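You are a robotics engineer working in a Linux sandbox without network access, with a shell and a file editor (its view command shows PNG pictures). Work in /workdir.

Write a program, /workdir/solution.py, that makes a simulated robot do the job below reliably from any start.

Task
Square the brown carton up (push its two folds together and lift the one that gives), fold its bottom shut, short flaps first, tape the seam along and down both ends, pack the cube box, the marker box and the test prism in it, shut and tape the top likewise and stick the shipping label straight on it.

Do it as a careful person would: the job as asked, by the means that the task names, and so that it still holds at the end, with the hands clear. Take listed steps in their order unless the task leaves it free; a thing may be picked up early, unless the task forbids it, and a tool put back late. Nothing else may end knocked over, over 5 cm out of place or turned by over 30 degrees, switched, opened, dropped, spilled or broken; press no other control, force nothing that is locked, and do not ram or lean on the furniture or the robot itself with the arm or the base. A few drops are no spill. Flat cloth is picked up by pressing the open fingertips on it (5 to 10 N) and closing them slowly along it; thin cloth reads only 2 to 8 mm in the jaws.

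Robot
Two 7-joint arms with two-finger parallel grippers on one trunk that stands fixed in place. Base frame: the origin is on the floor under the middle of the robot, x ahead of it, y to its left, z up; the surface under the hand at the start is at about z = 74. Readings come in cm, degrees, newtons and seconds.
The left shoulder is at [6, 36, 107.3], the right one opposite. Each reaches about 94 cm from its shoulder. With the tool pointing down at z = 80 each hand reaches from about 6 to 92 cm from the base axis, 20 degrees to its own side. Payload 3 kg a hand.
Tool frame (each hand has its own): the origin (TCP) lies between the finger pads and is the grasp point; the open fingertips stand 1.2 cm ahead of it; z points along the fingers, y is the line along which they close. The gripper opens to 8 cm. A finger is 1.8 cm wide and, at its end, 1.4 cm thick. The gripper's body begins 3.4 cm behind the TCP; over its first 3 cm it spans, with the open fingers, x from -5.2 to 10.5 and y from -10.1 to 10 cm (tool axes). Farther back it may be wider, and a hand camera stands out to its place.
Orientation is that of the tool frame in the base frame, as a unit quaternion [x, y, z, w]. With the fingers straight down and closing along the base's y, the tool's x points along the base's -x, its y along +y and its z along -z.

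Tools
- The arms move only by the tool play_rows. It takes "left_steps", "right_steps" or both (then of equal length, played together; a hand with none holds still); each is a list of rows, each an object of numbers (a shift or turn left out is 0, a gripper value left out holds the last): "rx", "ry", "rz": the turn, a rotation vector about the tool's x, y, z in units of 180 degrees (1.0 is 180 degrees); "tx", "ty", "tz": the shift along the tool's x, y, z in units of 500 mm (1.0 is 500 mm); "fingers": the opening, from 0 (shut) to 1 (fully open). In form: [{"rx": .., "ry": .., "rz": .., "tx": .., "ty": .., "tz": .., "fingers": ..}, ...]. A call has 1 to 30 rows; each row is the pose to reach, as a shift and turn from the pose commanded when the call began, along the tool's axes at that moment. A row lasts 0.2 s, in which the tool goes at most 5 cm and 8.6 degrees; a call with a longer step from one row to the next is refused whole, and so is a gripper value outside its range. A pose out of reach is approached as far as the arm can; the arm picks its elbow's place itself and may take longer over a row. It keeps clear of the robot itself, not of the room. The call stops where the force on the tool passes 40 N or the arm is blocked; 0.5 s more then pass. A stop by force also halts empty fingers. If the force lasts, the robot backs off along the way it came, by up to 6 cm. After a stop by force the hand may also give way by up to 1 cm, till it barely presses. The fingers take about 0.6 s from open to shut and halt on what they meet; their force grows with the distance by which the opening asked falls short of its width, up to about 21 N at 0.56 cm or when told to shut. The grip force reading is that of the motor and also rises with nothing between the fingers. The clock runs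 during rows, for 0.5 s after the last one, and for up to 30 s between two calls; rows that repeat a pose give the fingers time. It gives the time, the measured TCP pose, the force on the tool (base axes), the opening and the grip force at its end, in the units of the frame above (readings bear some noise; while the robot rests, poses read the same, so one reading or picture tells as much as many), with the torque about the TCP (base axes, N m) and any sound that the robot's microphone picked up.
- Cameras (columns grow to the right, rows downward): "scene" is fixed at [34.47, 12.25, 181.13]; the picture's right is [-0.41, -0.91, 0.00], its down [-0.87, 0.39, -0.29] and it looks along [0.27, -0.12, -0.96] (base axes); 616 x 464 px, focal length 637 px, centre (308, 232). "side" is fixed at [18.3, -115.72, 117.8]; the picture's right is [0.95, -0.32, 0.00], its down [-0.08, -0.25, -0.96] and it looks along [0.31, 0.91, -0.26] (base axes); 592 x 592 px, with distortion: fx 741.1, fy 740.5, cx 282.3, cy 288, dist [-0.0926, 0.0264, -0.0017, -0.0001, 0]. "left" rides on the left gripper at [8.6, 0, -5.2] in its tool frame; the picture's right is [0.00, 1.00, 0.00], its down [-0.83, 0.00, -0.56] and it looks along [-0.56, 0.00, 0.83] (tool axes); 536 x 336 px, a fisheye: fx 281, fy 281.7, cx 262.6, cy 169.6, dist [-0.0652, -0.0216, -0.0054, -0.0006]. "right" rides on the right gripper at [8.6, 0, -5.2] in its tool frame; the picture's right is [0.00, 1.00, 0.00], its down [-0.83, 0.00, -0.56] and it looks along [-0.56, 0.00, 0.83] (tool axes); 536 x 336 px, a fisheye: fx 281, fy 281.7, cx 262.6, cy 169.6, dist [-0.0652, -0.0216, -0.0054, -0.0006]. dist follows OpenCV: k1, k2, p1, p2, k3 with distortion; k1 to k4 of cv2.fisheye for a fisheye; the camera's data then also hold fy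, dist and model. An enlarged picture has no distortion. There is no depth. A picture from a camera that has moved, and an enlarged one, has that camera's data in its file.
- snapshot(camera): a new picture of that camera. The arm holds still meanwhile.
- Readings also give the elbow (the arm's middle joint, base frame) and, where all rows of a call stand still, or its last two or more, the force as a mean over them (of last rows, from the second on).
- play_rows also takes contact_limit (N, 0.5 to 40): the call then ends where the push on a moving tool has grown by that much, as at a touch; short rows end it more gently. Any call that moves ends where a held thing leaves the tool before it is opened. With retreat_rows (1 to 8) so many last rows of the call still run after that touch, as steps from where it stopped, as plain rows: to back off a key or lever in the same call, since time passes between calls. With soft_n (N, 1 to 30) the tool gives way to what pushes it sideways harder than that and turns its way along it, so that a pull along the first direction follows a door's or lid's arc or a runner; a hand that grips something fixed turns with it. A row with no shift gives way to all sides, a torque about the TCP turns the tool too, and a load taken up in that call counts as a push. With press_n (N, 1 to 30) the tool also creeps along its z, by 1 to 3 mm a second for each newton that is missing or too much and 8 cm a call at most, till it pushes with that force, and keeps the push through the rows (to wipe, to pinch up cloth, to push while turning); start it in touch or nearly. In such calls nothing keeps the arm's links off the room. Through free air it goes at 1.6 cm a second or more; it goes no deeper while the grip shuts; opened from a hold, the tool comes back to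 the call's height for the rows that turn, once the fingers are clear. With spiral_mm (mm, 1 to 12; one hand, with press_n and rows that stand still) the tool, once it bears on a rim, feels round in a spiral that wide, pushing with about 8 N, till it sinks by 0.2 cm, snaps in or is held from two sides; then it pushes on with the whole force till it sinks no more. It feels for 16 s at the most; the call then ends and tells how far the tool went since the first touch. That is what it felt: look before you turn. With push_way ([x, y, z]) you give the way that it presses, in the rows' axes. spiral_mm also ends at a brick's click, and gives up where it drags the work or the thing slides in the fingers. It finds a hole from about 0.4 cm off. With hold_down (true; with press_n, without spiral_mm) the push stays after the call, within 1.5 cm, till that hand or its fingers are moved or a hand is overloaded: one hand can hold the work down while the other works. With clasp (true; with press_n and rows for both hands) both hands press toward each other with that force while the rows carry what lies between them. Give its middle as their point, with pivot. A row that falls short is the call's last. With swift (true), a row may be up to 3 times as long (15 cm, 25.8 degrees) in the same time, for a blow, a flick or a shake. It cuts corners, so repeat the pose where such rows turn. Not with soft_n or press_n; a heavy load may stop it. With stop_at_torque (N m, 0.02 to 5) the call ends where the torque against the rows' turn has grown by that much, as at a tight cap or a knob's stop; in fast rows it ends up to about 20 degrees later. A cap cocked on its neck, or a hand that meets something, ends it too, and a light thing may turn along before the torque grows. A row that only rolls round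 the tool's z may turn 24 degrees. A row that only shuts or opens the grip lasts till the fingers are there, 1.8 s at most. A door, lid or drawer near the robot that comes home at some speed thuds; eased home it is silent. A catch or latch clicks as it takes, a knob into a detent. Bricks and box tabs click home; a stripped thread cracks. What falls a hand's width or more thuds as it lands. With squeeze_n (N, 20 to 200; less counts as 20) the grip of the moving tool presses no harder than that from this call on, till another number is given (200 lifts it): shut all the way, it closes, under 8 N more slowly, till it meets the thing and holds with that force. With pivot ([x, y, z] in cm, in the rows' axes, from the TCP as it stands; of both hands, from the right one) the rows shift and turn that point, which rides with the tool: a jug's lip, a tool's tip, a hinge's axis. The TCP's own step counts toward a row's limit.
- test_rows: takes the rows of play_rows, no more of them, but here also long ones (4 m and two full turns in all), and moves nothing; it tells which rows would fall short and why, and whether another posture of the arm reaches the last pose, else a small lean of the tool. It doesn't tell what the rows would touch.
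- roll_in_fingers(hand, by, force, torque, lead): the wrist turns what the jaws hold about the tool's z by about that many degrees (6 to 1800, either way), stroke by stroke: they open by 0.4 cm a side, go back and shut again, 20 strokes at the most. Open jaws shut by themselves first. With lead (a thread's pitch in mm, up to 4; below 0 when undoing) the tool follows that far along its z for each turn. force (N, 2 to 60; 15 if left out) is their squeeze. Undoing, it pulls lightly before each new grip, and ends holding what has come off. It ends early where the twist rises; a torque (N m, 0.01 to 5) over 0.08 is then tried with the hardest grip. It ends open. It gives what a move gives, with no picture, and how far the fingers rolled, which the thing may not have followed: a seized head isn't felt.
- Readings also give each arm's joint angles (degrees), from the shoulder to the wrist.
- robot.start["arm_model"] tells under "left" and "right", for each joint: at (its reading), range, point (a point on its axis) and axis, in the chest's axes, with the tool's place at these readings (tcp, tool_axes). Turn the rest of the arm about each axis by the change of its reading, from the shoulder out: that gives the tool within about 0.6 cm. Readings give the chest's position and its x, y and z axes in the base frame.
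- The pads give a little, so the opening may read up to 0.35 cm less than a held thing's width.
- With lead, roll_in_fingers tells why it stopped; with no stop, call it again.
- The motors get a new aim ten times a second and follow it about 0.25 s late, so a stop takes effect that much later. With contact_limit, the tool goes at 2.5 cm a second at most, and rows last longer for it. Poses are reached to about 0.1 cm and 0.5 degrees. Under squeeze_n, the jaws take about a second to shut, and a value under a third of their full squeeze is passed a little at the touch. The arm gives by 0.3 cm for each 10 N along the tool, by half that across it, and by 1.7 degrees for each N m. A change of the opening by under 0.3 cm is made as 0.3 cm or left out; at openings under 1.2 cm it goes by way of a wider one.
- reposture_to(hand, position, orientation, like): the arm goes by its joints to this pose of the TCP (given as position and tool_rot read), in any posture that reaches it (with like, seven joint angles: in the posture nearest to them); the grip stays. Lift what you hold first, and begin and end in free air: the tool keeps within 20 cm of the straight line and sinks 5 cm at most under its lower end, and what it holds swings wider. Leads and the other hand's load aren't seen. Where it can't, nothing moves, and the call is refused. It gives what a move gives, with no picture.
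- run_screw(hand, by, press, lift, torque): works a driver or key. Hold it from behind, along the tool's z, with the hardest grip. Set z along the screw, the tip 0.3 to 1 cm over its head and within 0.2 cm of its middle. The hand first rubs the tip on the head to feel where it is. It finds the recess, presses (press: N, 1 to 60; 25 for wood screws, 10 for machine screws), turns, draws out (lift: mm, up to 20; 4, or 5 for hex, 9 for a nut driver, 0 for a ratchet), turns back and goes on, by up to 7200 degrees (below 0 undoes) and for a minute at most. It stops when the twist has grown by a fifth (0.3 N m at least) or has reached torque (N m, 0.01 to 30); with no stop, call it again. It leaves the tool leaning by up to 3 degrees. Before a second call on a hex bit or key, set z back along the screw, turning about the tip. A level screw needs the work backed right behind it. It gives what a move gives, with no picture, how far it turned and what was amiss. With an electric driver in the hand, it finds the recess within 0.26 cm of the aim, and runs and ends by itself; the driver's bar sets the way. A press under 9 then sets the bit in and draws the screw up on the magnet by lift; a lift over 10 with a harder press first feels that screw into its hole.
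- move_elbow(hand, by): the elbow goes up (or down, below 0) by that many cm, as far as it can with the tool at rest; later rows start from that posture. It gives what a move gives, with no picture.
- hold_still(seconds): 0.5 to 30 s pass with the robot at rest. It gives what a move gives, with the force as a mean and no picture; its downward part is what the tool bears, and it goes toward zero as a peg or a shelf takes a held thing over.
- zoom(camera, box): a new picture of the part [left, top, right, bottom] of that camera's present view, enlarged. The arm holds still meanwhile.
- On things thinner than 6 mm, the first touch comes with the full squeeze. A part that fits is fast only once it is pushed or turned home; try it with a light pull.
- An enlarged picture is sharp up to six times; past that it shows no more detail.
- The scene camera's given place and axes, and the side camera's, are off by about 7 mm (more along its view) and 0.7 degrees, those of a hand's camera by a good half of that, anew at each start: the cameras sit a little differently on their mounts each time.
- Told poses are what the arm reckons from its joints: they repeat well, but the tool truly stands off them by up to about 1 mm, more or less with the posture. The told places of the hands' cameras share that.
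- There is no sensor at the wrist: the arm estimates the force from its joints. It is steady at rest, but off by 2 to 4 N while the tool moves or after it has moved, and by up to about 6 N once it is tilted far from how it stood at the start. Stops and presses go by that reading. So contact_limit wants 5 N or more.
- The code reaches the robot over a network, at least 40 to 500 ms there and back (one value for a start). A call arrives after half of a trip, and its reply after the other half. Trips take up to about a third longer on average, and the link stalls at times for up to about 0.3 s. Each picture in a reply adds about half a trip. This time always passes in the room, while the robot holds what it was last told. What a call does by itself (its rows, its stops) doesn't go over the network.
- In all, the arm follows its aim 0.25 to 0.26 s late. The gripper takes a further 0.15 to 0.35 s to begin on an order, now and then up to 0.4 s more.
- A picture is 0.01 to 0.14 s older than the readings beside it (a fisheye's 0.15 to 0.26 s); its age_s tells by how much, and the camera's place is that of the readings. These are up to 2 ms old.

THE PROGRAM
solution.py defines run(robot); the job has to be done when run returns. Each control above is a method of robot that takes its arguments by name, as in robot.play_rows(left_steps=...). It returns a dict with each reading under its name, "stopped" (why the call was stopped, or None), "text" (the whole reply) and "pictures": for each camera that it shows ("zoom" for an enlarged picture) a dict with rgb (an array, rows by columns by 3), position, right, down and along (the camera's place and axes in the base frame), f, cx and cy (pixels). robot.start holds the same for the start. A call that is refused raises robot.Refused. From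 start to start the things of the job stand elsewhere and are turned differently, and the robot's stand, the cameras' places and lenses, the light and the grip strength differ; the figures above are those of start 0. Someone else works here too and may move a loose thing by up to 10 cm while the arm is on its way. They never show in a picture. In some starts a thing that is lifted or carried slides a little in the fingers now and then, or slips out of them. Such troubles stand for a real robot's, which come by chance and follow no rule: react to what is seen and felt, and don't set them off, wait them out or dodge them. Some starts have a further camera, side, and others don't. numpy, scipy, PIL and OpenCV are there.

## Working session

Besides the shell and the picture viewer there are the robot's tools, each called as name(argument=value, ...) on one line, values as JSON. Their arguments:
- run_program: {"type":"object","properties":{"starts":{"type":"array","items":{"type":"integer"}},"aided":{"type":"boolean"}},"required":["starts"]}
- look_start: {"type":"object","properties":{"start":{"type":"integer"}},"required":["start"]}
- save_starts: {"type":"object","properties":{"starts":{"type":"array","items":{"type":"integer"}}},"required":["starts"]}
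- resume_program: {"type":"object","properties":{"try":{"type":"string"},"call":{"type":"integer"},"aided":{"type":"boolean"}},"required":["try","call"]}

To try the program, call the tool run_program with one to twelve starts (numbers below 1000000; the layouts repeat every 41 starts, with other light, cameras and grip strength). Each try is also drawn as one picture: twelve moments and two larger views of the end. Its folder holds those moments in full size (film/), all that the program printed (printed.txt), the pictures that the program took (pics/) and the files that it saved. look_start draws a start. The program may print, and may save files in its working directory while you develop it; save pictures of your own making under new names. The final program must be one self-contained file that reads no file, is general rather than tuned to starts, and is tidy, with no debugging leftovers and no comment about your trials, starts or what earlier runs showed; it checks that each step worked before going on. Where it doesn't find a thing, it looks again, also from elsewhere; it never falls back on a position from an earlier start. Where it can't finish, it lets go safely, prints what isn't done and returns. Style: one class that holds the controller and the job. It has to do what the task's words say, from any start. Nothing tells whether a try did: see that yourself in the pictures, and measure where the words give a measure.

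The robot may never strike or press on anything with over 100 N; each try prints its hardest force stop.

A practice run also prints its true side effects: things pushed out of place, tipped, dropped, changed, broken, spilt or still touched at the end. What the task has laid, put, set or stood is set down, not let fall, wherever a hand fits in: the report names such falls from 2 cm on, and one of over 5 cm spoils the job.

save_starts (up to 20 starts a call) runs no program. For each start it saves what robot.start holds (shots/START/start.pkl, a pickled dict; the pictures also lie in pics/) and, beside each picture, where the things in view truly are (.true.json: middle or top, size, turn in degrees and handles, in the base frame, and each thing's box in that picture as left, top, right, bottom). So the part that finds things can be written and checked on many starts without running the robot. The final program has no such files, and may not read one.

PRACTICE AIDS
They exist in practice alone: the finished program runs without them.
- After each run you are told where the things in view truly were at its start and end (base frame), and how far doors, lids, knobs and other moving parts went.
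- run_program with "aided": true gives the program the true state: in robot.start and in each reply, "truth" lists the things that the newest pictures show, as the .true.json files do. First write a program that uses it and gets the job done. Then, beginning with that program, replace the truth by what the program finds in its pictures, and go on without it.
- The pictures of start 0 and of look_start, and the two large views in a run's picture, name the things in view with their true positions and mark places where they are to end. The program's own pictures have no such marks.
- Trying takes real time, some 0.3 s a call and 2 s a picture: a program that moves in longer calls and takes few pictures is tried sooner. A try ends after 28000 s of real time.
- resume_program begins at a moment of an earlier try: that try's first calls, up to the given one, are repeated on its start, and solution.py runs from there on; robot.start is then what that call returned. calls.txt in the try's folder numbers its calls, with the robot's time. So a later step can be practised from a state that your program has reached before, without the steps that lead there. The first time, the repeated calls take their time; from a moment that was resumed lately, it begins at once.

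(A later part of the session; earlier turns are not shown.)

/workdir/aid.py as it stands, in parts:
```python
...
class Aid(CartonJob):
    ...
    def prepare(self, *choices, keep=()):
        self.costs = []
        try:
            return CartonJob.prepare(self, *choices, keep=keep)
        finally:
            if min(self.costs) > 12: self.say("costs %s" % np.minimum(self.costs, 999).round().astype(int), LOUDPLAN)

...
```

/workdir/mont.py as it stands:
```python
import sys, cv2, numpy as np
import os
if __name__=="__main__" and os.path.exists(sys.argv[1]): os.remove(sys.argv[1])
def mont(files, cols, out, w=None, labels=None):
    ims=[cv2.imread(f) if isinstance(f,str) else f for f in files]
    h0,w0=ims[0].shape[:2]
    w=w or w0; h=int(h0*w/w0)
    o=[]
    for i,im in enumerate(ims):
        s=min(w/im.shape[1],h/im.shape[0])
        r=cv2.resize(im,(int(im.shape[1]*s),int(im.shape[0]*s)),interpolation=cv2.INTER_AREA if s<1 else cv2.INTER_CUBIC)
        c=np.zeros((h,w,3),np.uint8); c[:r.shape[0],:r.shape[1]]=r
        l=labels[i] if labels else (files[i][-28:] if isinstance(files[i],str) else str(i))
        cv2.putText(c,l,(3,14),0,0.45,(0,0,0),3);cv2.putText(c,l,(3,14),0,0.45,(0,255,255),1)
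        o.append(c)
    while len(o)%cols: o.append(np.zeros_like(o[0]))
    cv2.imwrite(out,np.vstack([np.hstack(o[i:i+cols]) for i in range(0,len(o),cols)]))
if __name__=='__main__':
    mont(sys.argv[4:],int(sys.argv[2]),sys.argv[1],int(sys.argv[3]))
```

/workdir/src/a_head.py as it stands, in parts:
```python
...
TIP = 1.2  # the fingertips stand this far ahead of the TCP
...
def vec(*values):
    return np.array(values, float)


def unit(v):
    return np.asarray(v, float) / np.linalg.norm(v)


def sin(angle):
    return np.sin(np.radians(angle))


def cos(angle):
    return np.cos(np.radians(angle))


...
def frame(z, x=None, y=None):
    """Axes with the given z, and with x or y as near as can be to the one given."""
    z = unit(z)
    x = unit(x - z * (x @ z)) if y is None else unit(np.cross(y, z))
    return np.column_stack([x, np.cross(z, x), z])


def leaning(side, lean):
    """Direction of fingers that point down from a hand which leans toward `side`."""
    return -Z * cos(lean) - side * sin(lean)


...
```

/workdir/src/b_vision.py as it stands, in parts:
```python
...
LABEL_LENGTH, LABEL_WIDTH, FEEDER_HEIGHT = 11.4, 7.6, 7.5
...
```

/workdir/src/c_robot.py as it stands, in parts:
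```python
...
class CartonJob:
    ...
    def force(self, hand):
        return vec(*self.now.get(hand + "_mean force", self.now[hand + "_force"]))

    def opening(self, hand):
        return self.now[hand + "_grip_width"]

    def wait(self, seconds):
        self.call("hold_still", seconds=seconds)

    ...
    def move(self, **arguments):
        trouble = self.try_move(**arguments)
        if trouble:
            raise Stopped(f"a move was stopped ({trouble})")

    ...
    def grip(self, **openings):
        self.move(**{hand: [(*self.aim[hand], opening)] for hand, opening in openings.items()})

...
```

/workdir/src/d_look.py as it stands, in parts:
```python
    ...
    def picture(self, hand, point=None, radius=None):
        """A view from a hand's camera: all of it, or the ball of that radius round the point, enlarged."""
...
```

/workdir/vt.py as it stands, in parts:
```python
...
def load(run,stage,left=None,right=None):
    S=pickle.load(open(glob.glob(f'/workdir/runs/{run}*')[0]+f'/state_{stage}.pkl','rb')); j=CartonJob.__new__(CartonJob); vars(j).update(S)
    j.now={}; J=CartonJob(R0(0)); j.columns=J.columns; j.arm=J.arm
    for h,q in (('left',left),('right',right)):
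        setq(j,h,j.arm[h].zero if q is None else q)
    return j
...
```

View /workdir/v/a.png

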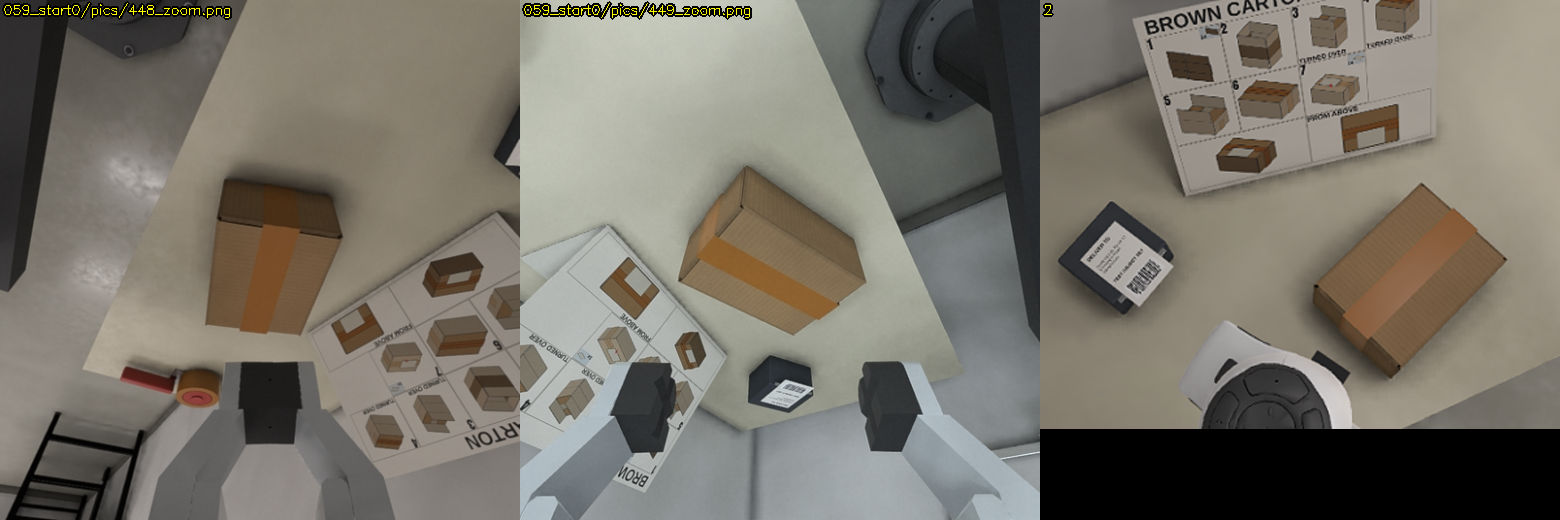

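```bash
cd /workdir; ls runs/059_start0 runs/059_start0/film; ls runs/059_start0/pics | tail -12; tail -60 runs/059_start0/log.txt | cut -c1-260; ls start0/pics; cat start0/pics/000_scene.true.json 2>/dev/null | head -50
```

```text
runs/059_start0:
calls.txt
film
film.png
log.txt
pics
printed.txt
solution.py
state_long2.pkl
state_pack.pkl
state_short2.pkl
state_swivel2.pkl
state_tape2.pkl
views.pkl

runs/059_start0/film:
00_589s.png
01_622s.png
02_657s.png
03_692s.png
04_730s.png
05_770s.png
06_816s.png
07_860s.png
08_906s.png
09_957s.png
10_1011s.png
11_1057s.png
382_zoom.json
382_zoom.png
393_zoom.json
393_zoom.png
394_zoom.json
394_zoom.png
397_right.json
397_right.png
448_zoom.json
448_zoom.png
449_zoom.json
449_zoom.png
341 repo t899 l[ 39.7  10.  115. ] F[0.6 0.6 0.1] g7.96 q[ 36 -28   0 137   4  64 -23] r[ 54.3 -63.4  99.2] F[0.7 1.9 3. ] g8.00 q[  60  -40  -92  134  -52   32 -178]
342 hold t901 l[ 39.7  10.  115. ] F[0.7 0.8 0. ] g7.96 q[ 36 -28   0 137   4  64 -23] r[ 54.3 -63.4  99.2] F[0.8 1.9 2.9] g8.00 q[  60  -40  -92  134  -52   32 -177]
## plan ['right'] 2.8 [array([ -91,   27,   54,  137,  -35,    9, -189])]
## plan ['right'] 1.9 [array([  76,  -40, -114,  133,  -64,   20, -169])]
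## plan ['right'] 2.1 [array([ 47,  59, -81, 132,  97,  61,  90])]
## plan ['right'] 0.4 [array([  73,  -47, -110,  132,  -72,   26, -166])]
## plan ['right'] 0.4 [array([  76,  -40, -114,  133,  -64,   20, -169])]
## plan ['right'] 2.0 [array([ 45,  52, -78, 131,  94,  55,  90])]
344 repo t904 l[ 39.7  10.  115. ] F[ 0.   0.8 -0.2] g7.96 q[ 36 -28   0 137   4  64 -23] r[ 54.5 -63.6  89.2] F[0.9 0.1 2.9] g8.00 q[  76  -41 -114  133  -65   20 -169]
345 play t906 l[ 39.7  10.  115. ] F[0.2 0.5 1.4] g7.96 q[ 36 -28   0 137   4  64 -23] r[ 54.4 -63.6  77.2] F[0.9 1.7 3.1] g5.49 q[  94  -51 -136  124  -87   12 -153]
346 play t908 l[ 39.7  10.  115. ] F[0.4 0.4 1.4] g7.96 q[ 36 -28   0 137   4  64 -23] r[ 54.4 -63.6  77.2] F[0.7 1.6 3.2] g2.20 q[  94  -51 -137  124  -87   12 -153]
347 play t915 l[ 39.7  10.  115. ] F[-0.2  1.4  0.4] g7.96 q[ 36 -28   0 137   4  64 -23] r[ 74.3 -54.8  91.7] F[ 0.   1.4 -2.6] g2.20 q[ 120  -60 -123   78  -19   68  -94]
348 play t922 l[ 39.7  10.  115. ] F[-0.5  0.1  0.5] g7.96 q[ 36 -28   0 137   4  64 -23] r[ 65.7 -64.6 112.7] F[ 1.9  2.2 -0.8] g2.20 q[ 71 -52 -90 123  10  13 -70]
## plan ['left', 'right'] 18.1 [array([ 25,  14,  17, 120,  -2,  42, -26]), array([ -99,   58,   96,  138, -133,   16,   75])]
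349 repo t925 l[49.7 -3.8 96. ] F[-0.3  0.9  0.8] g7.96 q[ 25  14  17 120  -2  42 -26] r[ 65.7 -64.7 112.7] F[1.3 2.5 0.6] g2.20 q[ 71 -52 -90 123  10  13 -70]
350 repo t928 l[49.8 -3.8 96. ] F[-0.6  0.9  1.6] g7.96 q[ 25  14  17 120  -2  42 -26] r[ 49.4 -55.5 150.3] F[2.4 1.6 0.1] g2.20 q[ 33 -51 -35 120 -62  35   7]
351 repo t930 l[49.8 -3.8 96. ] F[0.  1.  2.3] g7.96 q[ 25  14  17 120  -2  42 -26] r[ 57.6 -44.9 153.4] F[0.  0.4 2.1] g2.20 q[ -7 -28   0 112 -86  29  17]
352 repo t932 l[49.8 -3.8 96. ] F[0.3 1.9 2. ] g7.96 q[ 25  14  17 120  -2  42 -26] r[ 72.8 -51.2 134.6] F[1.1 0.1 1.6] g2.20 q[ -46   -2   33  104 -107   22   25]
353 repo t934 l[49.8 -3.8 96. ] F[0.7 1.9 1.8] g7.96 q[ 25  14  17 120  -2  42 -26] r[ 69.9 -44.  101.4] F[1.3 0.8 1.7] g2.20 q[ -73   28   65  121 -120   18   50]
354 repo t936 l[49.8 -3.8 96. ] F[0.8 1.2 0.7] g7.96 q[ 25  14  17 120  -2  42 -26] r[ 60.1 -32.4 109.2] F[1.9 2.6 0.4] g2.20 q[ -99   60   97  139 -130   18   71]
## costs [18]
355 play t940 l[49.9 -3.7 86.7] F[ 0.9  0.9 10. ] g4.98 q[ 27  24  15 122  -7  31 -24] r[ 60.1 -32.4 109.2] F[ 1.5  3.3 -0.3] g2.20 q[ -99   61   96  139 -131   18   71]
356 play t942 l[49.9 -3.7 85.8] F[-1.8  1.  13. ] g4.88 q[ 27  25  15 122  -7  30 -23] r[ 60.1 -32.4 109.2] F[ 1.5  3.3 -0.3] g2.20 q[ -99   61   96  139 -131   18   71]
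357 play t946 l[49.9 -3.7 85.8] F[-1.8  1.  13. ] g4.90 q[ 27  25  15 122  -7  30 -23] r[ 63.1 -40.1  88.9] F[2.1 4.2 1. ] g2.20 q[ -86   85   60  117 -123  -14   72]
358 play t951 l[49.9 -3.7 85.8] F[-1.8  0.8 13. ] g4.92 q[ 27  25  15 122  -7  30 -23] r[ 62.3 -38.4  96.6] F[ 2.5  4.8 -0.8] g2.20 q[ -90   78   68  126 -117  -10   73] !None ['heard: rip, snap, rip, rip']
359 play t958 l[49.9 -3.7 85.8] F[-1.7  0.8 13. ] g4.92 q[ 27  25  15 122  -7  30 -23] r[ 57.9 -26.4 105. ] F[ 2.3  2.  -0.1] g2.20 q[ -93   72   94  146 -141   30   78]
360 play t961 l[49.9 -3.7 85.8] F[-1.5  0.1  3.1] g5.05 q[ 27  25  15 122  -7  30 -24] r[ 57.9 -26.4 103.9] F[1.8 2.6 2.8] g2.20 q[ -93   73   92  146 -143   30   79] !stopped in row 13 (right hand): the force on the tool changed by as much as was asked; the c
## ! 360 stopped in row 13 (right hand): the force on the tool changed by as much as was asked; the commanded pose now lies on the row's line, as far along as the tool got heard: rip
361 play t962 l[49.9 -3.7 85.8] F[-1.8  3.5 13.8] g5.04 q[ 27  25  15 122  -8  30 -23] r[ 57.9 -26.4 103.9] F[1.8 2.8 2. ] g2.20 q[ -93   73   92  146 -143   30   79]
362 play t968 l[49.9 -3.7 85.8] F[-1.5  3.5 13.6] g5.04 q[ 27  25  15 122  -8  30 -23] r[ 54.  -16.3 103.9] F[3.  1.6 9.3] g2.20 q[ -81   73   96  151 -144   47   87] !None ['heard: rip, rip, rip']
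363 play t974 l[59.7  0.4 90.9] F[-0.1  1.9 -0.5] g0.00 q[ -27   45   58  115   17   30 -142] r[ 54.1 -16.3 103.9] F[2.1 3.1 8.8] g2.20 q[ -81   73   96  151 -144   46   87]
364 play t977 l[56.7 -2.5 87.9] F[ 0.5  1.9 -0.6] g0.00 q[ -28   59   61  110    9   40 -164] r[ 54.  -16.3 103.9] F[1.8 2.9 9.3] g2.20 q[ -81   73   96  151 -144   46   87]
365 play t980 l[56.8 -2.5 86.2] F[-1.6  2.6 12.7] g0.00 q[ -27   61   60  109    9   39 -165] r[ 54.  -16.2 103.9] F[2.1 3.  8.9] g2.20 q[ -81   73   96  151 -145   47   87]
366 play t985 l[56.8 -2.5 86.2] F[-1.6  2.5 12.4] g0.00 q[ -27   61   60  109    9   39 -165] r[ 50.7  -7.4 103.9] F[3.2 1.2 9.9] g2.20 q[ -66   71   98  152 -143   60   95] !None ['heard: rip, rip, rip']
367 play t991 l[56.8 -2.5 86.2] F[-0.9  1.3 12.5] g0.00 q[ -27   61   60  109    9   39 -165] r[ 44.8   8.1 100.3] F[1.7 4.2 2.8] g2.20 q[ -17   46   85  136 -127   92   80]
368 play t996 l[56.8 -2.5 86.2] F[ 0.3  0.7 11.3] g0.00 q[ -27   61   60  109    9   39 -165] r[42.4 14.7 92.3] F[2.4 1.9 2.5] g2.22 q[  16   52   60  122 -129  109   60] !None ['heard: rip']
369 play t1000 l[56.8 -2.6 86.2] F[ 1.3 -0.6 11. ] g0.00 q[ -27   61   60  109    9   39 -164] r[42.6 14.3 87. ] F[0.9 6.  1.9] g2.24 q[  19   58   55  120 -133  110   64] !None ['heard: rip, snap, rip']
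370 play t1006 l[56.8 -2.6 86.2] F[ 0.1  0.  10.8] g0.00 q[ -27   61   60  109    9   40 -164] r[45.7  5.9 97.2] F[ 2.4  4.2 -0.1] g2.24 q[ -22   48   84  140 -132   87   89]
371 play t1007 l[56.8 -2.6 86.2] F[ 0.2  0.2 10.7] g0.00 q[ -27   61   60  109    9   40 -164] r[45.7  5.9 97.2] F[ 2.4  4.2 -0. ] g2.24 q[ -22   48   84  140 -132   87   89]
372 play t1010 l[56.8 -2.6 86.2] F[ 0.4  0.2 10.6] g0.00 q[ -27   61   60  109    9   40 -164] r[ 45.1   7.7 109. ] F[ 1.8  3.  -0.1] g2.20 q[ -33   52  102  138 -124   83   86] !None ['heard: snap']
373 play t1013 l[62.3 -0.3 98.8] F[-1.1  1.8 -1.5] g0.00 q[ -30   53   65   99   11   55 -158] r[ 45.1   7.8 108.9] F[ 2.1  2.9 -0.1] g2.20 q[ -33   52  102  138 -124   83   86]
374 repo t1016 l[62.3 -0.4 98.8] F[-0.6  1.8 -1.4] g0.00 q[ -30   53   65   98   11   55 -158] r[ 31.7  13.8 104.9] F[4.  3.9 1. ] g2.20 q[ -14   22   93  143 -125   80   66]
375 repo t1017 l[62.3 -0.4 98.8] F[ 0.   0.9 -1.5] g0.00 q[ -30   53   65   98   11   55 -158] r[ 21.9  14.9 107.5] F[4.3 4.5 1.2] g2.20 q[   6   -6   83  150 -129   80   45]
376 repo t1019 l[62.3 -0.4 98.8] F[-0.2  1.7 -1.5] g0.00 q[ -30   53   65   98   11   55 -158] r[ 33.9   9.1 125. ] F[4.8 3.2 2.2] g2.20 q[  16  -28   54  139 -108   62   22]
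377 repo t1021 l[62.3 -0.4 98.8] F[ 1.   2.  -1.2] g0.00 q[ -30   53   65   98   11   55 -158] r[ 31.8  -4.5 151. ] F[3.6 3.1 0.8] g2.20 q[ 27 -49  24 129 -86  45  -2]
378 repo t1023 l[62.3 -0.4 98.8] F[ 0.   1.3 -1.3] g0.00 q[ -30   53   65   98   11   55 -158] r[ 52.5 -35.2 147.4] F[2.3 3.6 1.5] g2.20 q[ 47 -50 -32 126 -36  28 -37]
379 repo t1026 l[62.3 -0.4 98.8] F[-0.7  1.6 -1.1] g0.00 q[ -30   53   65   98   11   55 -158] r[ 65.7 -64.6 112.7] F[2.  3.4 1.6] g2.20 q[ 71 -52 -90 123   8  13 -70]
380 play t1029 l[62.3 -0.4 98.8] F[ 0.1  1.3 -0.9] g0.00 q[ -30   53   65   98   11   55 -158] r[ 65.5 -64.6  94.8] F[1.7 3.8 1.5] g2.20 q[  79  -69 -105  125    1    1  -82]
381 play t1036 l[62.3 -0.4 98.8] F[ 0.3  0.9 -0.7] g0.00 q[ -30   53   65   98   11   55 -158] r[ 68.1 -50.4  88.1] F[ 0.7  1.3 -2.8] g2.20 q[ 117  -52 -122   98  -37   64 -110]
382 play t1041 l[62.3 -0.4 98.8] F[-0.7 -0.1  0.2] g0.00 q[ -30   53   65   98   11   55 -158] r[ 54.3 -63.3  77.2] F[0.8 0.9 0. ] g2.20 q[  93  -51 -136  125  -88   13 -151]
383 play t1043 l[62.3 -0.4 98.8] F[-0.7 -0.2  0. ] g0.00 q[ -30   53   65   98   11   55 -158] r[ 54.3 -63.3  77.2] F[1.1 1.1 1.8] g5.49 q[  93  -51 -135  125  -88   13 -152]
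384 play t1044 l[62.3 -0.4 98.8] F[ 0.   0.9 -0.1] g0.00 q[ -30   53   65   98   11   55 -158] r[ 54.4 -63.3  89.2] F[0.5 2.3 1.4] g5.49 q[  76  -41 -114  134  -64   21 -169]
385 repo t1046 l[53.6 -1.3 94.5] F[ 0.8 -0.4  0.7] g0.00 q[ -13   33   49  108    8   57 -124] r[ 54.3 -63.4  89.2] F[0.1 2.3 2.5] g5.49 q[  76  -41 -114  134  -64   21 -169]
386 repo t1048 l[49.3  2.  98.1] F[ 1.2 -0.9  0.9] g0.00 q[  4  12  32 118   7  59 -91] r[ 54.3 -63.3  89.2] F[0.3 3.  2.7] g5.49 q[  76  -41 -114  134  -64   21 -169]
387 repo t1051 l[ 39.7  10.  115. ] F[ 1.1 -0.7  0.9] g0.00 q[ 36 -29   0 138   4  64 -24] r[ 54.4 -63.4  89.3] F[0.3 2.6 2.3] g5.49 q[  76  -41 -114  134  -64   21 -170]
388 repo t1053 l[ 39.7  10.  115. ] F[ 0.8  0.3 -0.4] g0.00 q[ 36 -29   0 138   4  64 -24] r[ 51.7 -52.4 108.5] F[0.7 0.5 1.3] g5.49 q[  44  -42  -64  140  -33   47 -112]
389 repo t1055 l[ 39.7  10.  115. ] F[0.4 1.  0.9] g0.00 q[ 36 -29   0 138   4  64 -24] r[ 39.6 -36.  115. ] F[0.8 0.7 0.3] g5.49 q[ 14 -45 -14 147  -4  73 -53]
390 hold t1056 l[ 39.7  10.  115. ] F[0.2 0.9 0.9] g0.00 q[ 36 -29   0 138   4  64 -24] r[ 39.6 -36.  115. ] F[0.7 0.8 0.5] g5.49 q[ 14 -45 -14 147  -4  73 -54]
## saw [ 53.4 -12.5] y-69.6 o90.7 f[89. 90. 93. 91.] s0.85 | C[61.0, -9.8, 79.2] y-69 t90 I[53.4, -12.7, 74.8] w[89.7] b-,-,-,90 t90,90,90,90 
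## == tape2 call 392 t 1056 cpu 3
000_left.json
000_left.png
000_right.json
000_right.png
000_scene.json
000_scene.png
000_side.json
000_side.png
```

View /workdir/runs/059_start0/film.png

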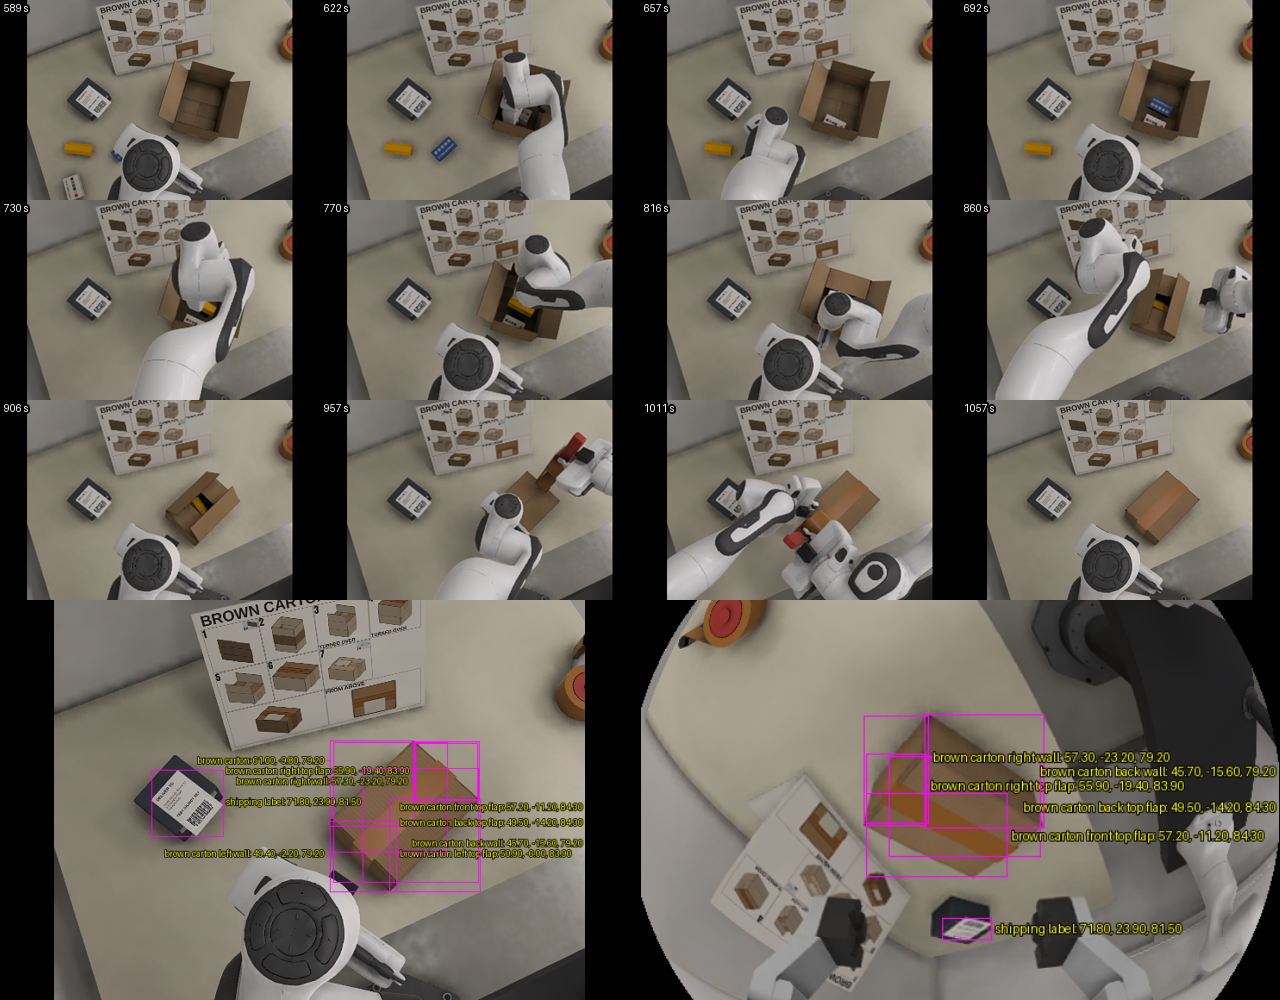

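```bash
cd /workdir; ls shots/0 shots/0/pics; python - <<'E'
import json,glob
for f in sorted(glob.glob('shots/0/pics/*scene*.true.json')):
    for t in json.load(open(f)) if isinstance(json.load(open(f)),list) else json.load(open(f)).get('things',[]):
        print({k:v for k,v in t.items() if k!='box'})
E
```

```text
shots/0:
pics
start.pkl

shots/0/pics:
000_left.json
000_left.png
000_left.true.json
000_right.json
000_right.png
000_right.true.json
000_scene.json
000_scene.png
000_scene.true.json
000_side.json
000_side.png
000_side.true.json
{'name': 'brown carton', 'centre': [59.2, -11.2, 74.2], 'size': [22.0, 10.1, 0.4], 'yaw': -86.0, 'tilt': 0, 'foot_top_z': [74.0, 74.3]}
{'name': 'cube box', 'centre': [45.8, 42.3, 75.5], 'size': [8.2, 5.4, 3.0], 'yaw': -3.0, 'tilt': 0, 'foot_top_z': [74.0, 77.0]}
{'name': 'brown carton inside', 'top': [54.8, -11.6, 82.3], 'size': [20.8, 14.8], 'yaw': -86.0}
{'name': 'marker box', 'centre': [51.3, 20.2, 75.7], 'size': [9.0, 4.6, 3.4], 'yaw': 110.0, 'tilt': 0, 'foot_top_z': [74.0, 77.4]}
{'name': 'test prism', 'centre': [58.3, 35.9, 75.8], 'size': [4.2, 10.0, 3.6], 'yaw': 150.0, 'tilt': 0, 'foot_top_z': [74.0, 77.6]}
{'name': 'shipping label', 'centre': [71.8, 23.9, 81.5], 'size': [7.6, 11.4, 0.0], 'yaw': -61.0, 'tilt': 0, 'foot_top_z': [81.4, 81.6]}
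{'name': 'brown carton left bottom flap', 'centre': [50.3, -8.9, 74.8], 'handles': [[47.3, -11.7, 74.9]], 'moves': 'turns', 'axis': [0.08, -1.0, 0.03], 'pivot': [54.3, -8.6, 74.8], 'now': 0.0, 'shut_open': [90.0, 0.0]}
{'name': 'brown carton front bottom flap', 'centre': [50.1, -11.9, 74.2], 'handles': [[46.6, -8.6, 74.2]], 'moves': 'turns', 'axis': [-0.08, 1.0, 0.0], 'pivot': [54.2, -11.6, 74.2], 'now': 0.0, 'shut_open': [90.0, 0.0]}
{'name': 'brown carton left wall', 'centre': [59.0, -8.2, 74.8], 'moves': 'turns', 'axis': [-1.0, -0.08, 0.0], 'pivot': [59.6, -16.2, 74.9], 'now': 2.0, 'shut_open': [90.0, 0.0]}
{'name': 'brown carton back bottom flap', 'centre': [51.3, -27.9, 75.1], 'handles': [[48.4, -31.7, 75.1]], 'moves': 'turns', 'axis': [0.08, -1.0, 0.0], 'pivot': [55.4, -27.6, 75.1], 'now': 0.0, 'shut_open': [90.0, 0.0]}
{'name': 'brown carton back wall', 'centre': [60.4, -27.2, 75.1], 'moves': 'turns', 'axis': [-1.0, -0.08, 0.0], 'pivot': [61.3, -38.1, 74.9], 'now': 178.0, 'shut_open': [90.0, 0.0]}
{'name': 'brown carton right bottom flap', 'centre': [51.9, -30.8, 74.5], 'handles': [[48.5, -28.5, 74.4]], 'moves': 'turns', 'axis': [-0.08, 1.0, -0.03], 'pivot': [56.0, -30.5, 74.5], 'now': -0.0, 'shut_open': [90.0, 0.0]}
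{'name': 'brown carton right wall', 'centre': [60.7, -30.2, 74.5], 'moves': 'turns', 'axis': [-1.0, -0.08, 0.0], 'pivot': [60.1, -22.2, 74.3], 'now': 2.0, 'shut_open': [90.0, 0.0]}
{'name': 'brown carton left top flap', 'centre': [67.7, -7.6, 74.8], 'handles': [[70.9, -7.3, 74.8]], 'moves': 'turns', 'axis': [-0.08, 1.0, -0.03], 'pivot': [63.7, -7.9, 74.8], 'now': 0.0, 'shut_open': [90.0, 0.0]}
{'name': 'brown carton front top flap', 'centre': [68.3, -10.5, 74.2], 'handles': [[71.5, -10.3, 74.2]], 'moves': 'turns', 'axis': [0.08, -1.0, 0.0], 'pivot': [64.3, -10.8, 74.2], 'now': 0.0, 'shut_open': [90.0, 0.0]}
{'name': 'brown carton back top flap', 'centre': [69.5, -26.5, 75.1], 'handles': [[72.8, -26.2, 75.1]], 'moves': 'turns', 'axis': [-0.08, 1.0, 0.0], 'pivot': [65.5, -26.8, 75.1], 'now': 0.0, 'shut_open': [90.0, 0.0]}
```

```bash
cd /workdir; cat > ex2.py <<'E'

def _look(self):
    lf = self.leaflet
    # leaflet from the left hand camera
    tgt = lf.at + lf.axes @ (4, -8, 7)
    cam_dir = unit(vec(1, 0, -0.55)); 
    axes = frame(leaning(-X, 25), x=-X) if 0 else frame(unit(vec(0.15, 0, -1)), x=-X)
    axes = frame(unit(vec(0.35, 0, -1)), x=-X)
    self.prepare({"left": [(vec(56, tgt[1] + 6, 100), axes)]})
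    self.wait(0.5)
    self.picture("left", lf.at + lf.axes @ (3, 0, 5), 14)
    self.picture("left", lf.at + lf.axes @ (3, -10, 5), 6)
    self.picture("left", lf.at + lf.axes @ (7, 0, 13), 7)
    lb = self.label
    for side, h in ((lb.v, 14), (lb.u, 10)):
        s = side if side @ X < 0 else -side
        axes = frame(leaning(s, 30), x=s)
        try:
            self.prepare({"left": [(lb.at + 3 * lb.u + s * 14 + h * Z + 3 * Z, axes)]})
        except RuntimeError as e:
            print(e); continue
        self.wait(0.5)
        self.picture("left", lb.at + 3 * lb.u + 7 * Z, 7)
    print(lb.at, lb.yaw, self.T["shipping label"])
Aid.steps = lambda self: [("look", lambda: _look(self))]
E
./mk from=059:tape2 ex2.py
```

```text
resume 059_start0 call 392
```

resume_program(try="059_start0", call=392, aided=true)

```text
start 0: the program ran to its end; ended at 1077 s after 12 calls; force stops 0; side effects: none; picture: runs/060_start0/film.png
truly, at the start (base frame, cm): brown carton middle [59.2, -11.2, 74.2], turned -86.0 degrees; cube box middle [45.8, 42.3, 75.5], turned -3.0 degrees; brown carton inside top [54.8, -11.6, 82.3], turned -86.0 degrees; marker box middle [51.3, 20.2, 75.7], turned 110.0 degrees; test prism middle [58.3, 35.9, 75.8], turned 150.0 degrees; shipping label middle [71.8, 23.9, 81.5], turned -61.0 degrees; brown carton left bottom flap middle [50.3, -8.9, 74.8], turned to 0.0 degrees (shut 90.0, open 0.0); brown carton front bottom flap middle [50.1, -11.9, 74.2], turned to 0.0 degrees (shut 90.0, open 0.0); brown carton left wall middle [59.0, -8.2, 74.8], turned to 2.0 degrees (shut 90.0, open 0.0); brown carton back bottom flap middle [51.3, -27.9, 75.1], turned to 0.0 degrees (shut 90.0, open 0.0); brown carton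 back wall middle [60.4, -27.2, 75.1], turned to 178.0 degrees (shut 90.0, open 0.0); brown carton right bottom flap middle [51.9, -30.8, 74.5], turned to -0.0 degrees (shut 90.0, open 0.0); brown carton right wall middle [60.7, -30.2, 74.5], turned to 2.0 degrees (shut 90.0, open 0.0); brown carton left top flap middle [67.7, -7.6, 74.8], turned to 0.0 degrees (shut 90.0, open 0.0); brown carton front top flap middle [68.3, -10.5, 74.2], turned to 0.0 degrees (shut 90.0, open 0.0); brown carton back top flap middle [69.5, -26.5, 75.1], turned to 0.0 degrees (shut 90.0, open 0.0)
truly, at the end (base frame, cm): brown carton middle [61.0, -9.8, 79.2], turned -69.0 degrees; cube box middle [51.0, -5.5, 76.2], turned 11.0 degrees; marker box middle [53.0, -12.7, 76.2], turned -170.0 degrees; test prism middle [52.7, -12.3, 79.7], turned 100.0 degrees; shipping label middle [71.8, 23.9, 81.5], turned -61.0 degrees; brown carton left wall middle [49.4, -2.2, 79.2], turned to 89.7 degrees (shut 90.0, open 0.0); label feeder middle [74.1, 25.1, 77.7], turned -61.0 degrees; brown carton left top flap middle [50.9, -6.0, 83.9], turned to 89.9 degrees (shut 90.0, open 0.0); brown carton front top flap middle [57.2, -11.2, 84.3], turned to 90.2 degrees (shut 90.0, open 0.0); brown carton front bottom flap middle [57.2, -11.2, 74.2], turned to 90.0 degrees (shut 90.0, open 0.0); brown carton back top flap middle [49.5, -14.2, 84.3], turned to 90.1 degrees (shut 90.0, open 0.0); brown carton back bottom flap middle [49.5, -14.2, 74.2], turned to 90.0 degrees (shut 90.0, open 0.0); brown carton back wall middle [45.7, -15.6, 79.2], turned to 90.3 degrees (shut 90.0, open 0.0); brown carton right top flap middle [55.9, -19.4, 83.9], turned to 89.9 degrees (shut 90.0, open 0.0); brown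 carton right bottom flap middle [55.9, -19.4, 74.5], turned to 89.7 degrees (shut 90.0, open 0.0); leaflet middle [87.2, -10.1, 87.3], turned -99.0 degrees
truly, parts that move: brown carton left bottom flap turns from 90 (shut) to 0 (open) degrees: 0 at the start, 0 to 89.8 on the way, 89.7 at the end; brown carton front bottom flap turns from 90 (shut) to 0 (open) degrees: 0 at the start, 0 to 90.1 on the way, 90 at the end; brown carton left wall turns from 90 (shut) to 0 (open) degrees: 2 at the start, 2 to 89.7 on the way, 89.7 at the end; brown carton back bottom flap turns from 90 (shut) to 0 (open) degrees: 0 at the start, 0 to 90 on the way, 90 at the end; brown carton back wall turns from 90 (shut) to 0 (open) degrees: 178 at the start, 90.3 to 178 on the way, 90.3 at the end; brown carton right bottom flap turns from 90 (shut) to 0 (open) degrees: -0 at the start, -0 to 89.8 on the way, 89.7 at the end; brown carton right wall turns from 90 (shut) to 0 (open) degrees: 2 at the start, 2 to 89.7 on the way, 89.7 at the end; brown carton left top flap turns from 90 (shut) to 0 (open) degrees: 0 at the start, 0 to 139.2 on the way, 89.9 at the end
[71.6 24.  74. ] 208.9645125521304 {'name': 'shipping label', 'centre': [71.8, 23.9, 81.5], 'size': [7.6, 11.4, 0.0], 'yaw': -61.0, 'tilt': 0, 'foot_top_z': [81.4, 81.6], 'n': 404}
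== look call 404 t 1077 cpu 0
```

```bash
cd /workdir; ls runs/060_start0/pics/*.png | tail -6; python mont.py v/a.png 2 780 $(ls runs/060_start0/pics/*zoom.png | tail -5)
```

```text
runs/060_start0/pics/450_zoom.png
runs/060_start0/pics/453_zoom.png
runs/060_start0/pics/454_zoom.png
runs/060_start0/pics/455_zoom.png
runs/060_start0/pics/459_zoom.png
runs/060_start0/pics/463_zoom.png
```

View /workdir/v/a.png

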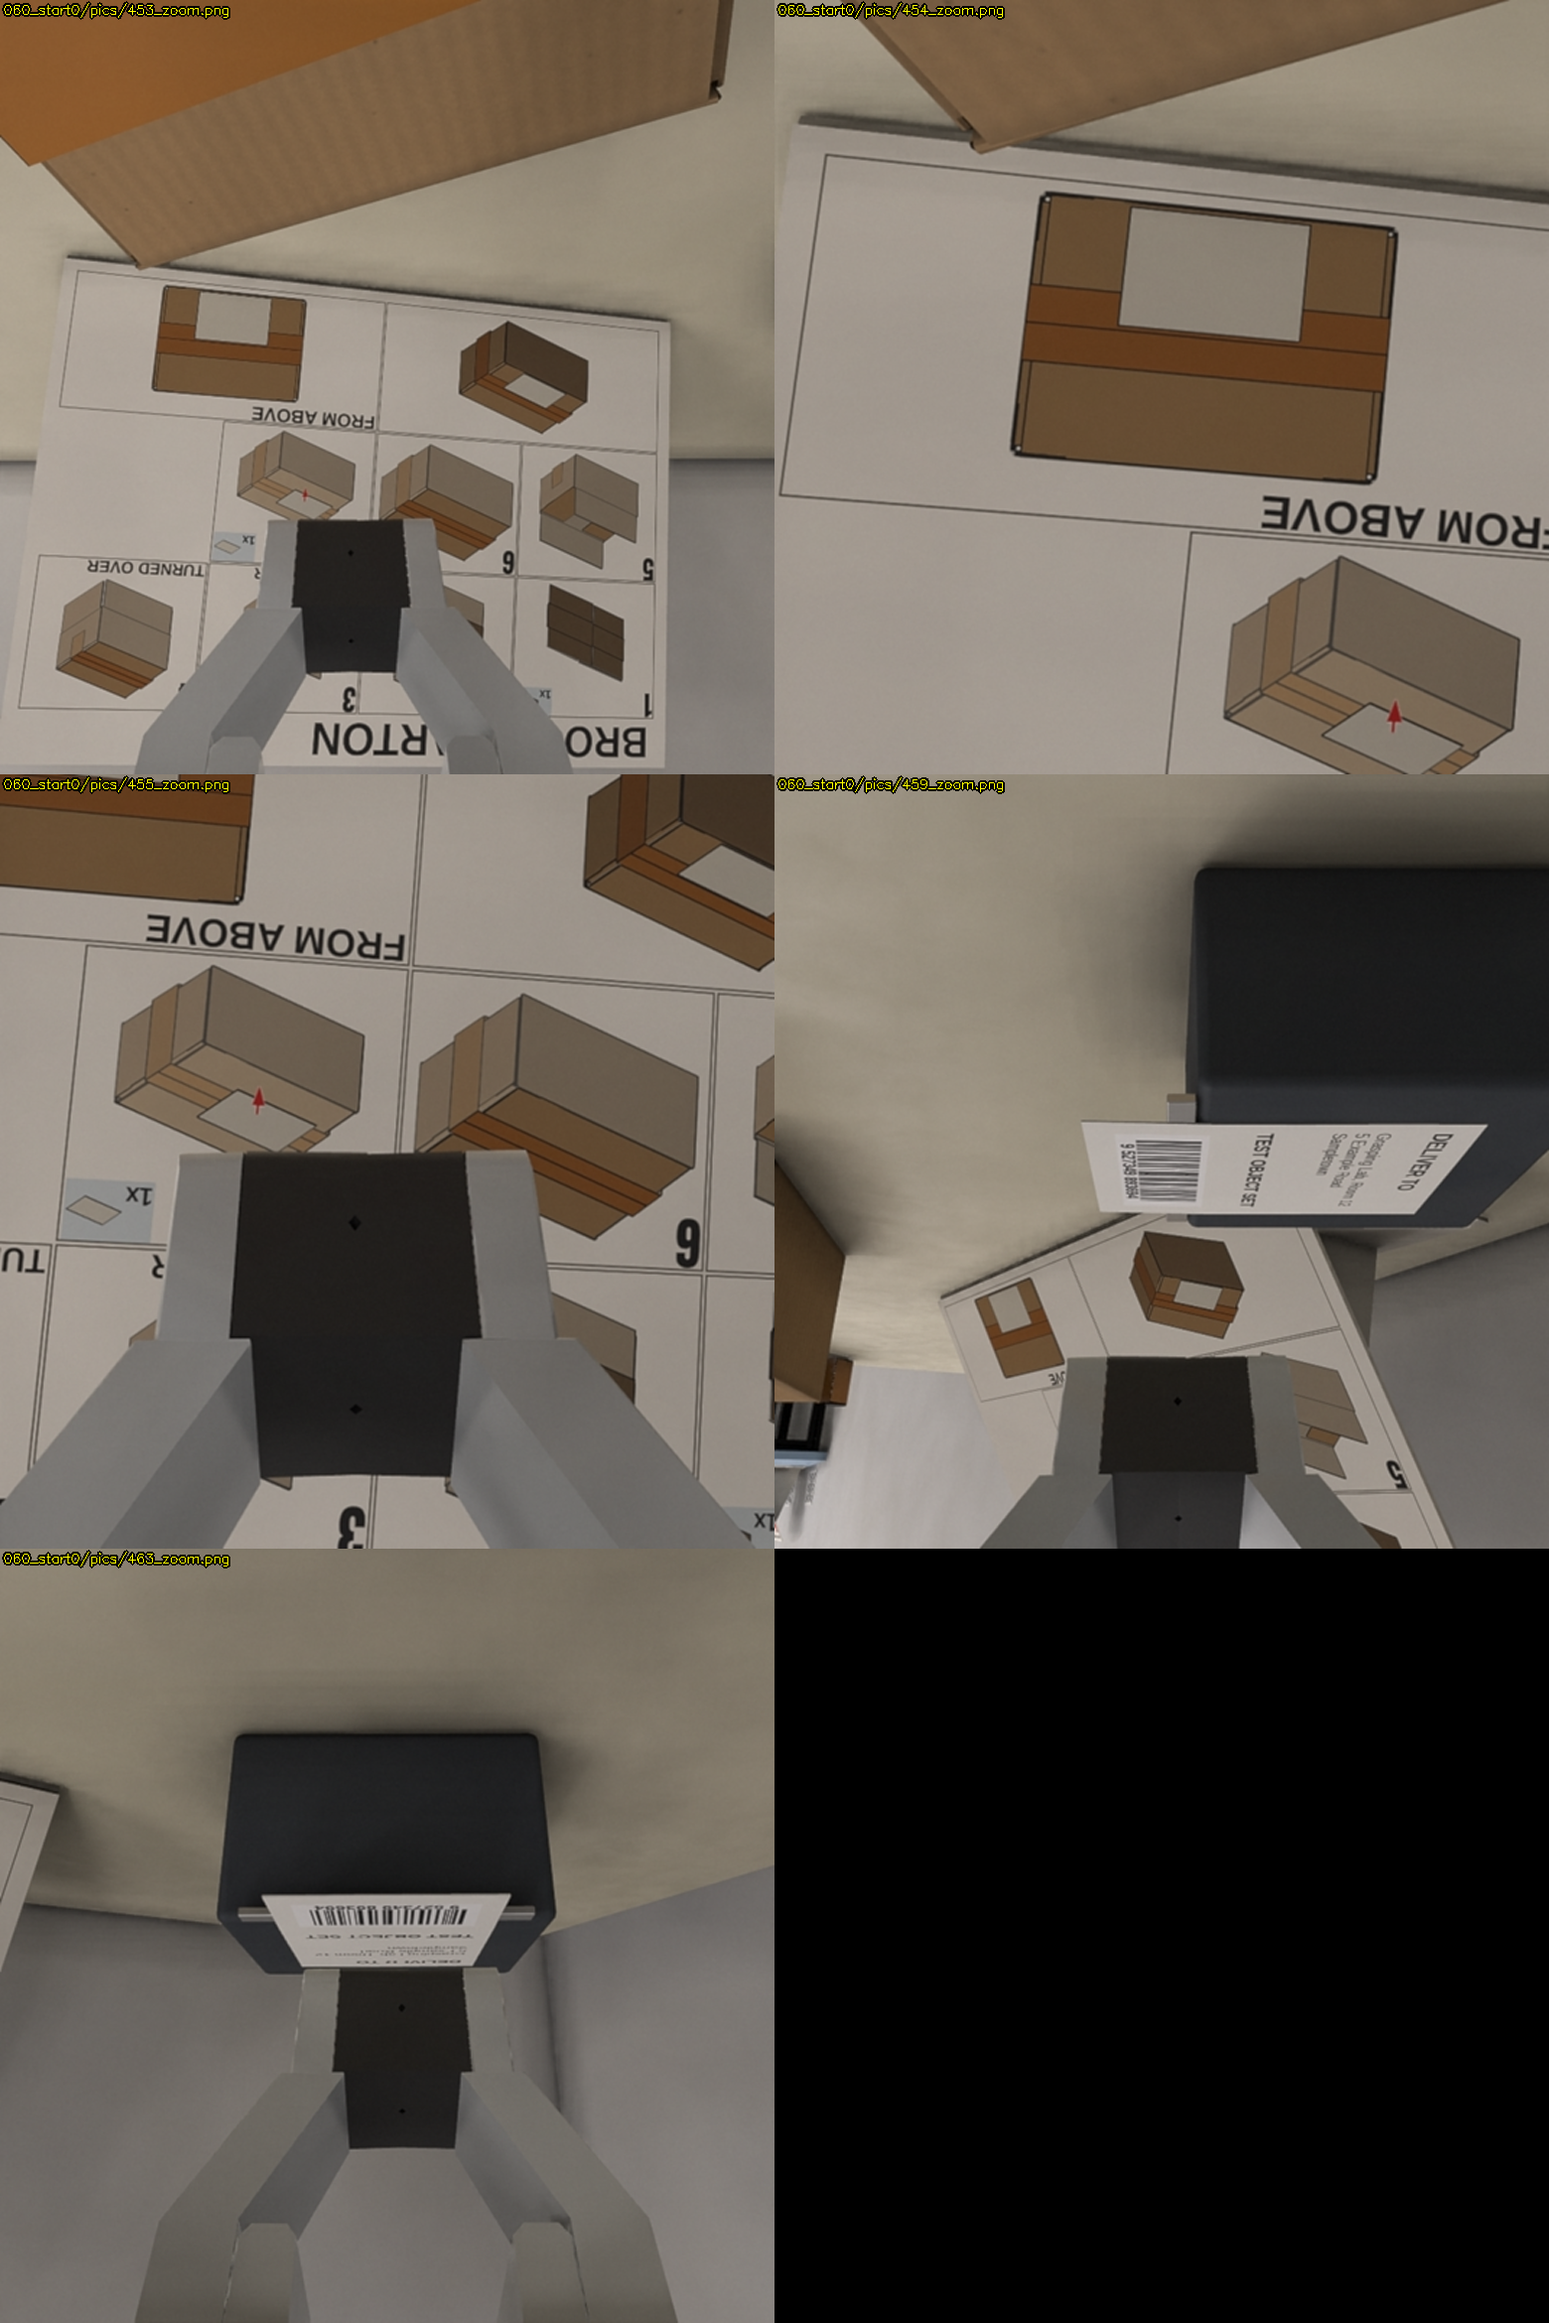

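```bash
cd /workdir
python - <<'E'
import json,glob,numpy as np
for n in range(40):
    T={}
    for f in glob.glob(f'shots/{n}/pics/*.true.json'):
        d=json.load(open(f)); d=d if isinstance(d,list) else d['things']
        for t in d: T[t['name']]=t
    l=T.get('shipping label'); print(n, l and (l['centre'][:2], l['yaw']-90), end=' | ')
E
cat > ex2.py <<'E'

def _look(self):
    lb, dip = self.label, 35
    end = lb.at + FEEDER_HEIGHT * Z + lb.u * LABEL_LENGTH / 2
    def path(camera):
        def pose(out, up, opening, dip=dip):
            z = -lb.u * cos(dip) - Z * sin(dip); top = -lb.u * sin(dip) + Z * cos(dip)
            return end + lb.u * out + Z * up - TIP * z + top * opening / 2, frame(z, x=camera * lb.v), opening
        return [pose(4, 6, 3.5), pose(1.5, -1.5, 3.5), pose(-1.6, -1.5, 3.5), pose(-1.6, -0.8, 3.5), pose(-1.85, 0.4, 3.5), pose(-1.85, 0.4, 1.8), pose(-1.85, 0.4, 0),
                pose(-3, 2.5, 0, 45), pose(-5, 5.5, 0, 55), pose(-7, 9, 0, 60), pose(-8, 14, 0, 60)]
    ch = [{"left": path(c)} for c in (1, -1)]
    p = ch[self.prepare(*ch)]["left"]
    side = lb.v if lb.v[1] < 0 else -lb.v
    self.prepare({"right": [(end - 2 * lb.u + side * 17 + 16 * Z, frame(leaning(side, 25), x=side))]})
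    def show(tag):
        self.picture("right", end - 3 * lb.u + 3 * Z, 10); t = self.T.get("shipping label")
        print(tag, self.pose("left")[0], self.force("left"), self.opening("left"), t and (t["centre"], t["yaw"], t["tilt"], t["size"]), self.sounds[-3:])
    self.move(step=1.5, left=p[:2]); self.move(step=0.6, left=p[2:3]); show("under")
    self.move(step=0.3, left=p[3:5]); show("lifted")
    self.move(step=0.15, left=p[5:7]); self.grip(left=0); show("pinched")
    for q in p[7:]:
        self.move(step=0.5, swing=3, left=[q]); show("peel")
    self.picture("left")
Aid.steps = lambda self: [("look", lambda: _look(self))]
E
./mk from=059:tape2 ex2.py
```

```text
0 ([71.8, 23.9], -151.0) | 1 ([75.8, 30.3], -198.0) | 2 ([58.0, 20.0], -180.0) | 3 ([77.8, 23.3], -215.0) | 4 ([72.4, 24.2], -187.0) | 5 ([65.4, 10.0], -160.0) | 6 ([79.2, 26.7], -217.0) | 7 ([84.6, 23.3], -199.0) | 8 ([75.9, 18.3], -168.0) | 9 ([70.6, 19.1], -216.0) | 10 ([78.0, 20.0], -180.0) | 11 ([63.1, 27.4], -179.0) | 12 ([83.0, 30.0], -180.0) | 13 ([76.5, 28.0], -190.0) | 14 ([87.9, 23.6], -155.0) | 15 ([68.0, 20.0], -180.0) | 16 ([71.7, 22.3], -194.0) | 17 ([87.7, 26.6], -184.0) | 18 ([68.0, 20.0], -180.0) | 19 ([69.2, 40.1], -178.0) | 20 ([73.0, 25.0], -180.0) | 21 ([73.0, 30.0], -180.0) | 22 ([90.2, 13.3], -141.0) | 23 ([76.1, 15.7], -208.0) | 24 ([68.0, 20.0], -180.0) | 25 ([84.6, 22.3], -173.0) | 26 ([73.1, 18.6], -198.0) | 27 ([77.8, 27.3], -175.0) | 28 ([71.2, 22.0], -164.0) | 29 ([78.0, 20.0], -180.0) | 30 ([81.2, 19.7], -206.0) | 31 ([73.0, 30.0], -180.0) | 32 ([83.0, 20.0], -180.0) | 33 ([65.5, 20.1], -181.0) | 34 ([62.5, 16.6], -204.0) | 35 ([82.9, 30.9], -173.0) | 36 ([78.0, 30.0], -180.0) | 37 ([73.0, 27.8], -193.0) | 38 ([80.3, 25.4], -204.0) | 39 ([62.5, 14.2], -155.0) | resume 059_start0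 call 392
```

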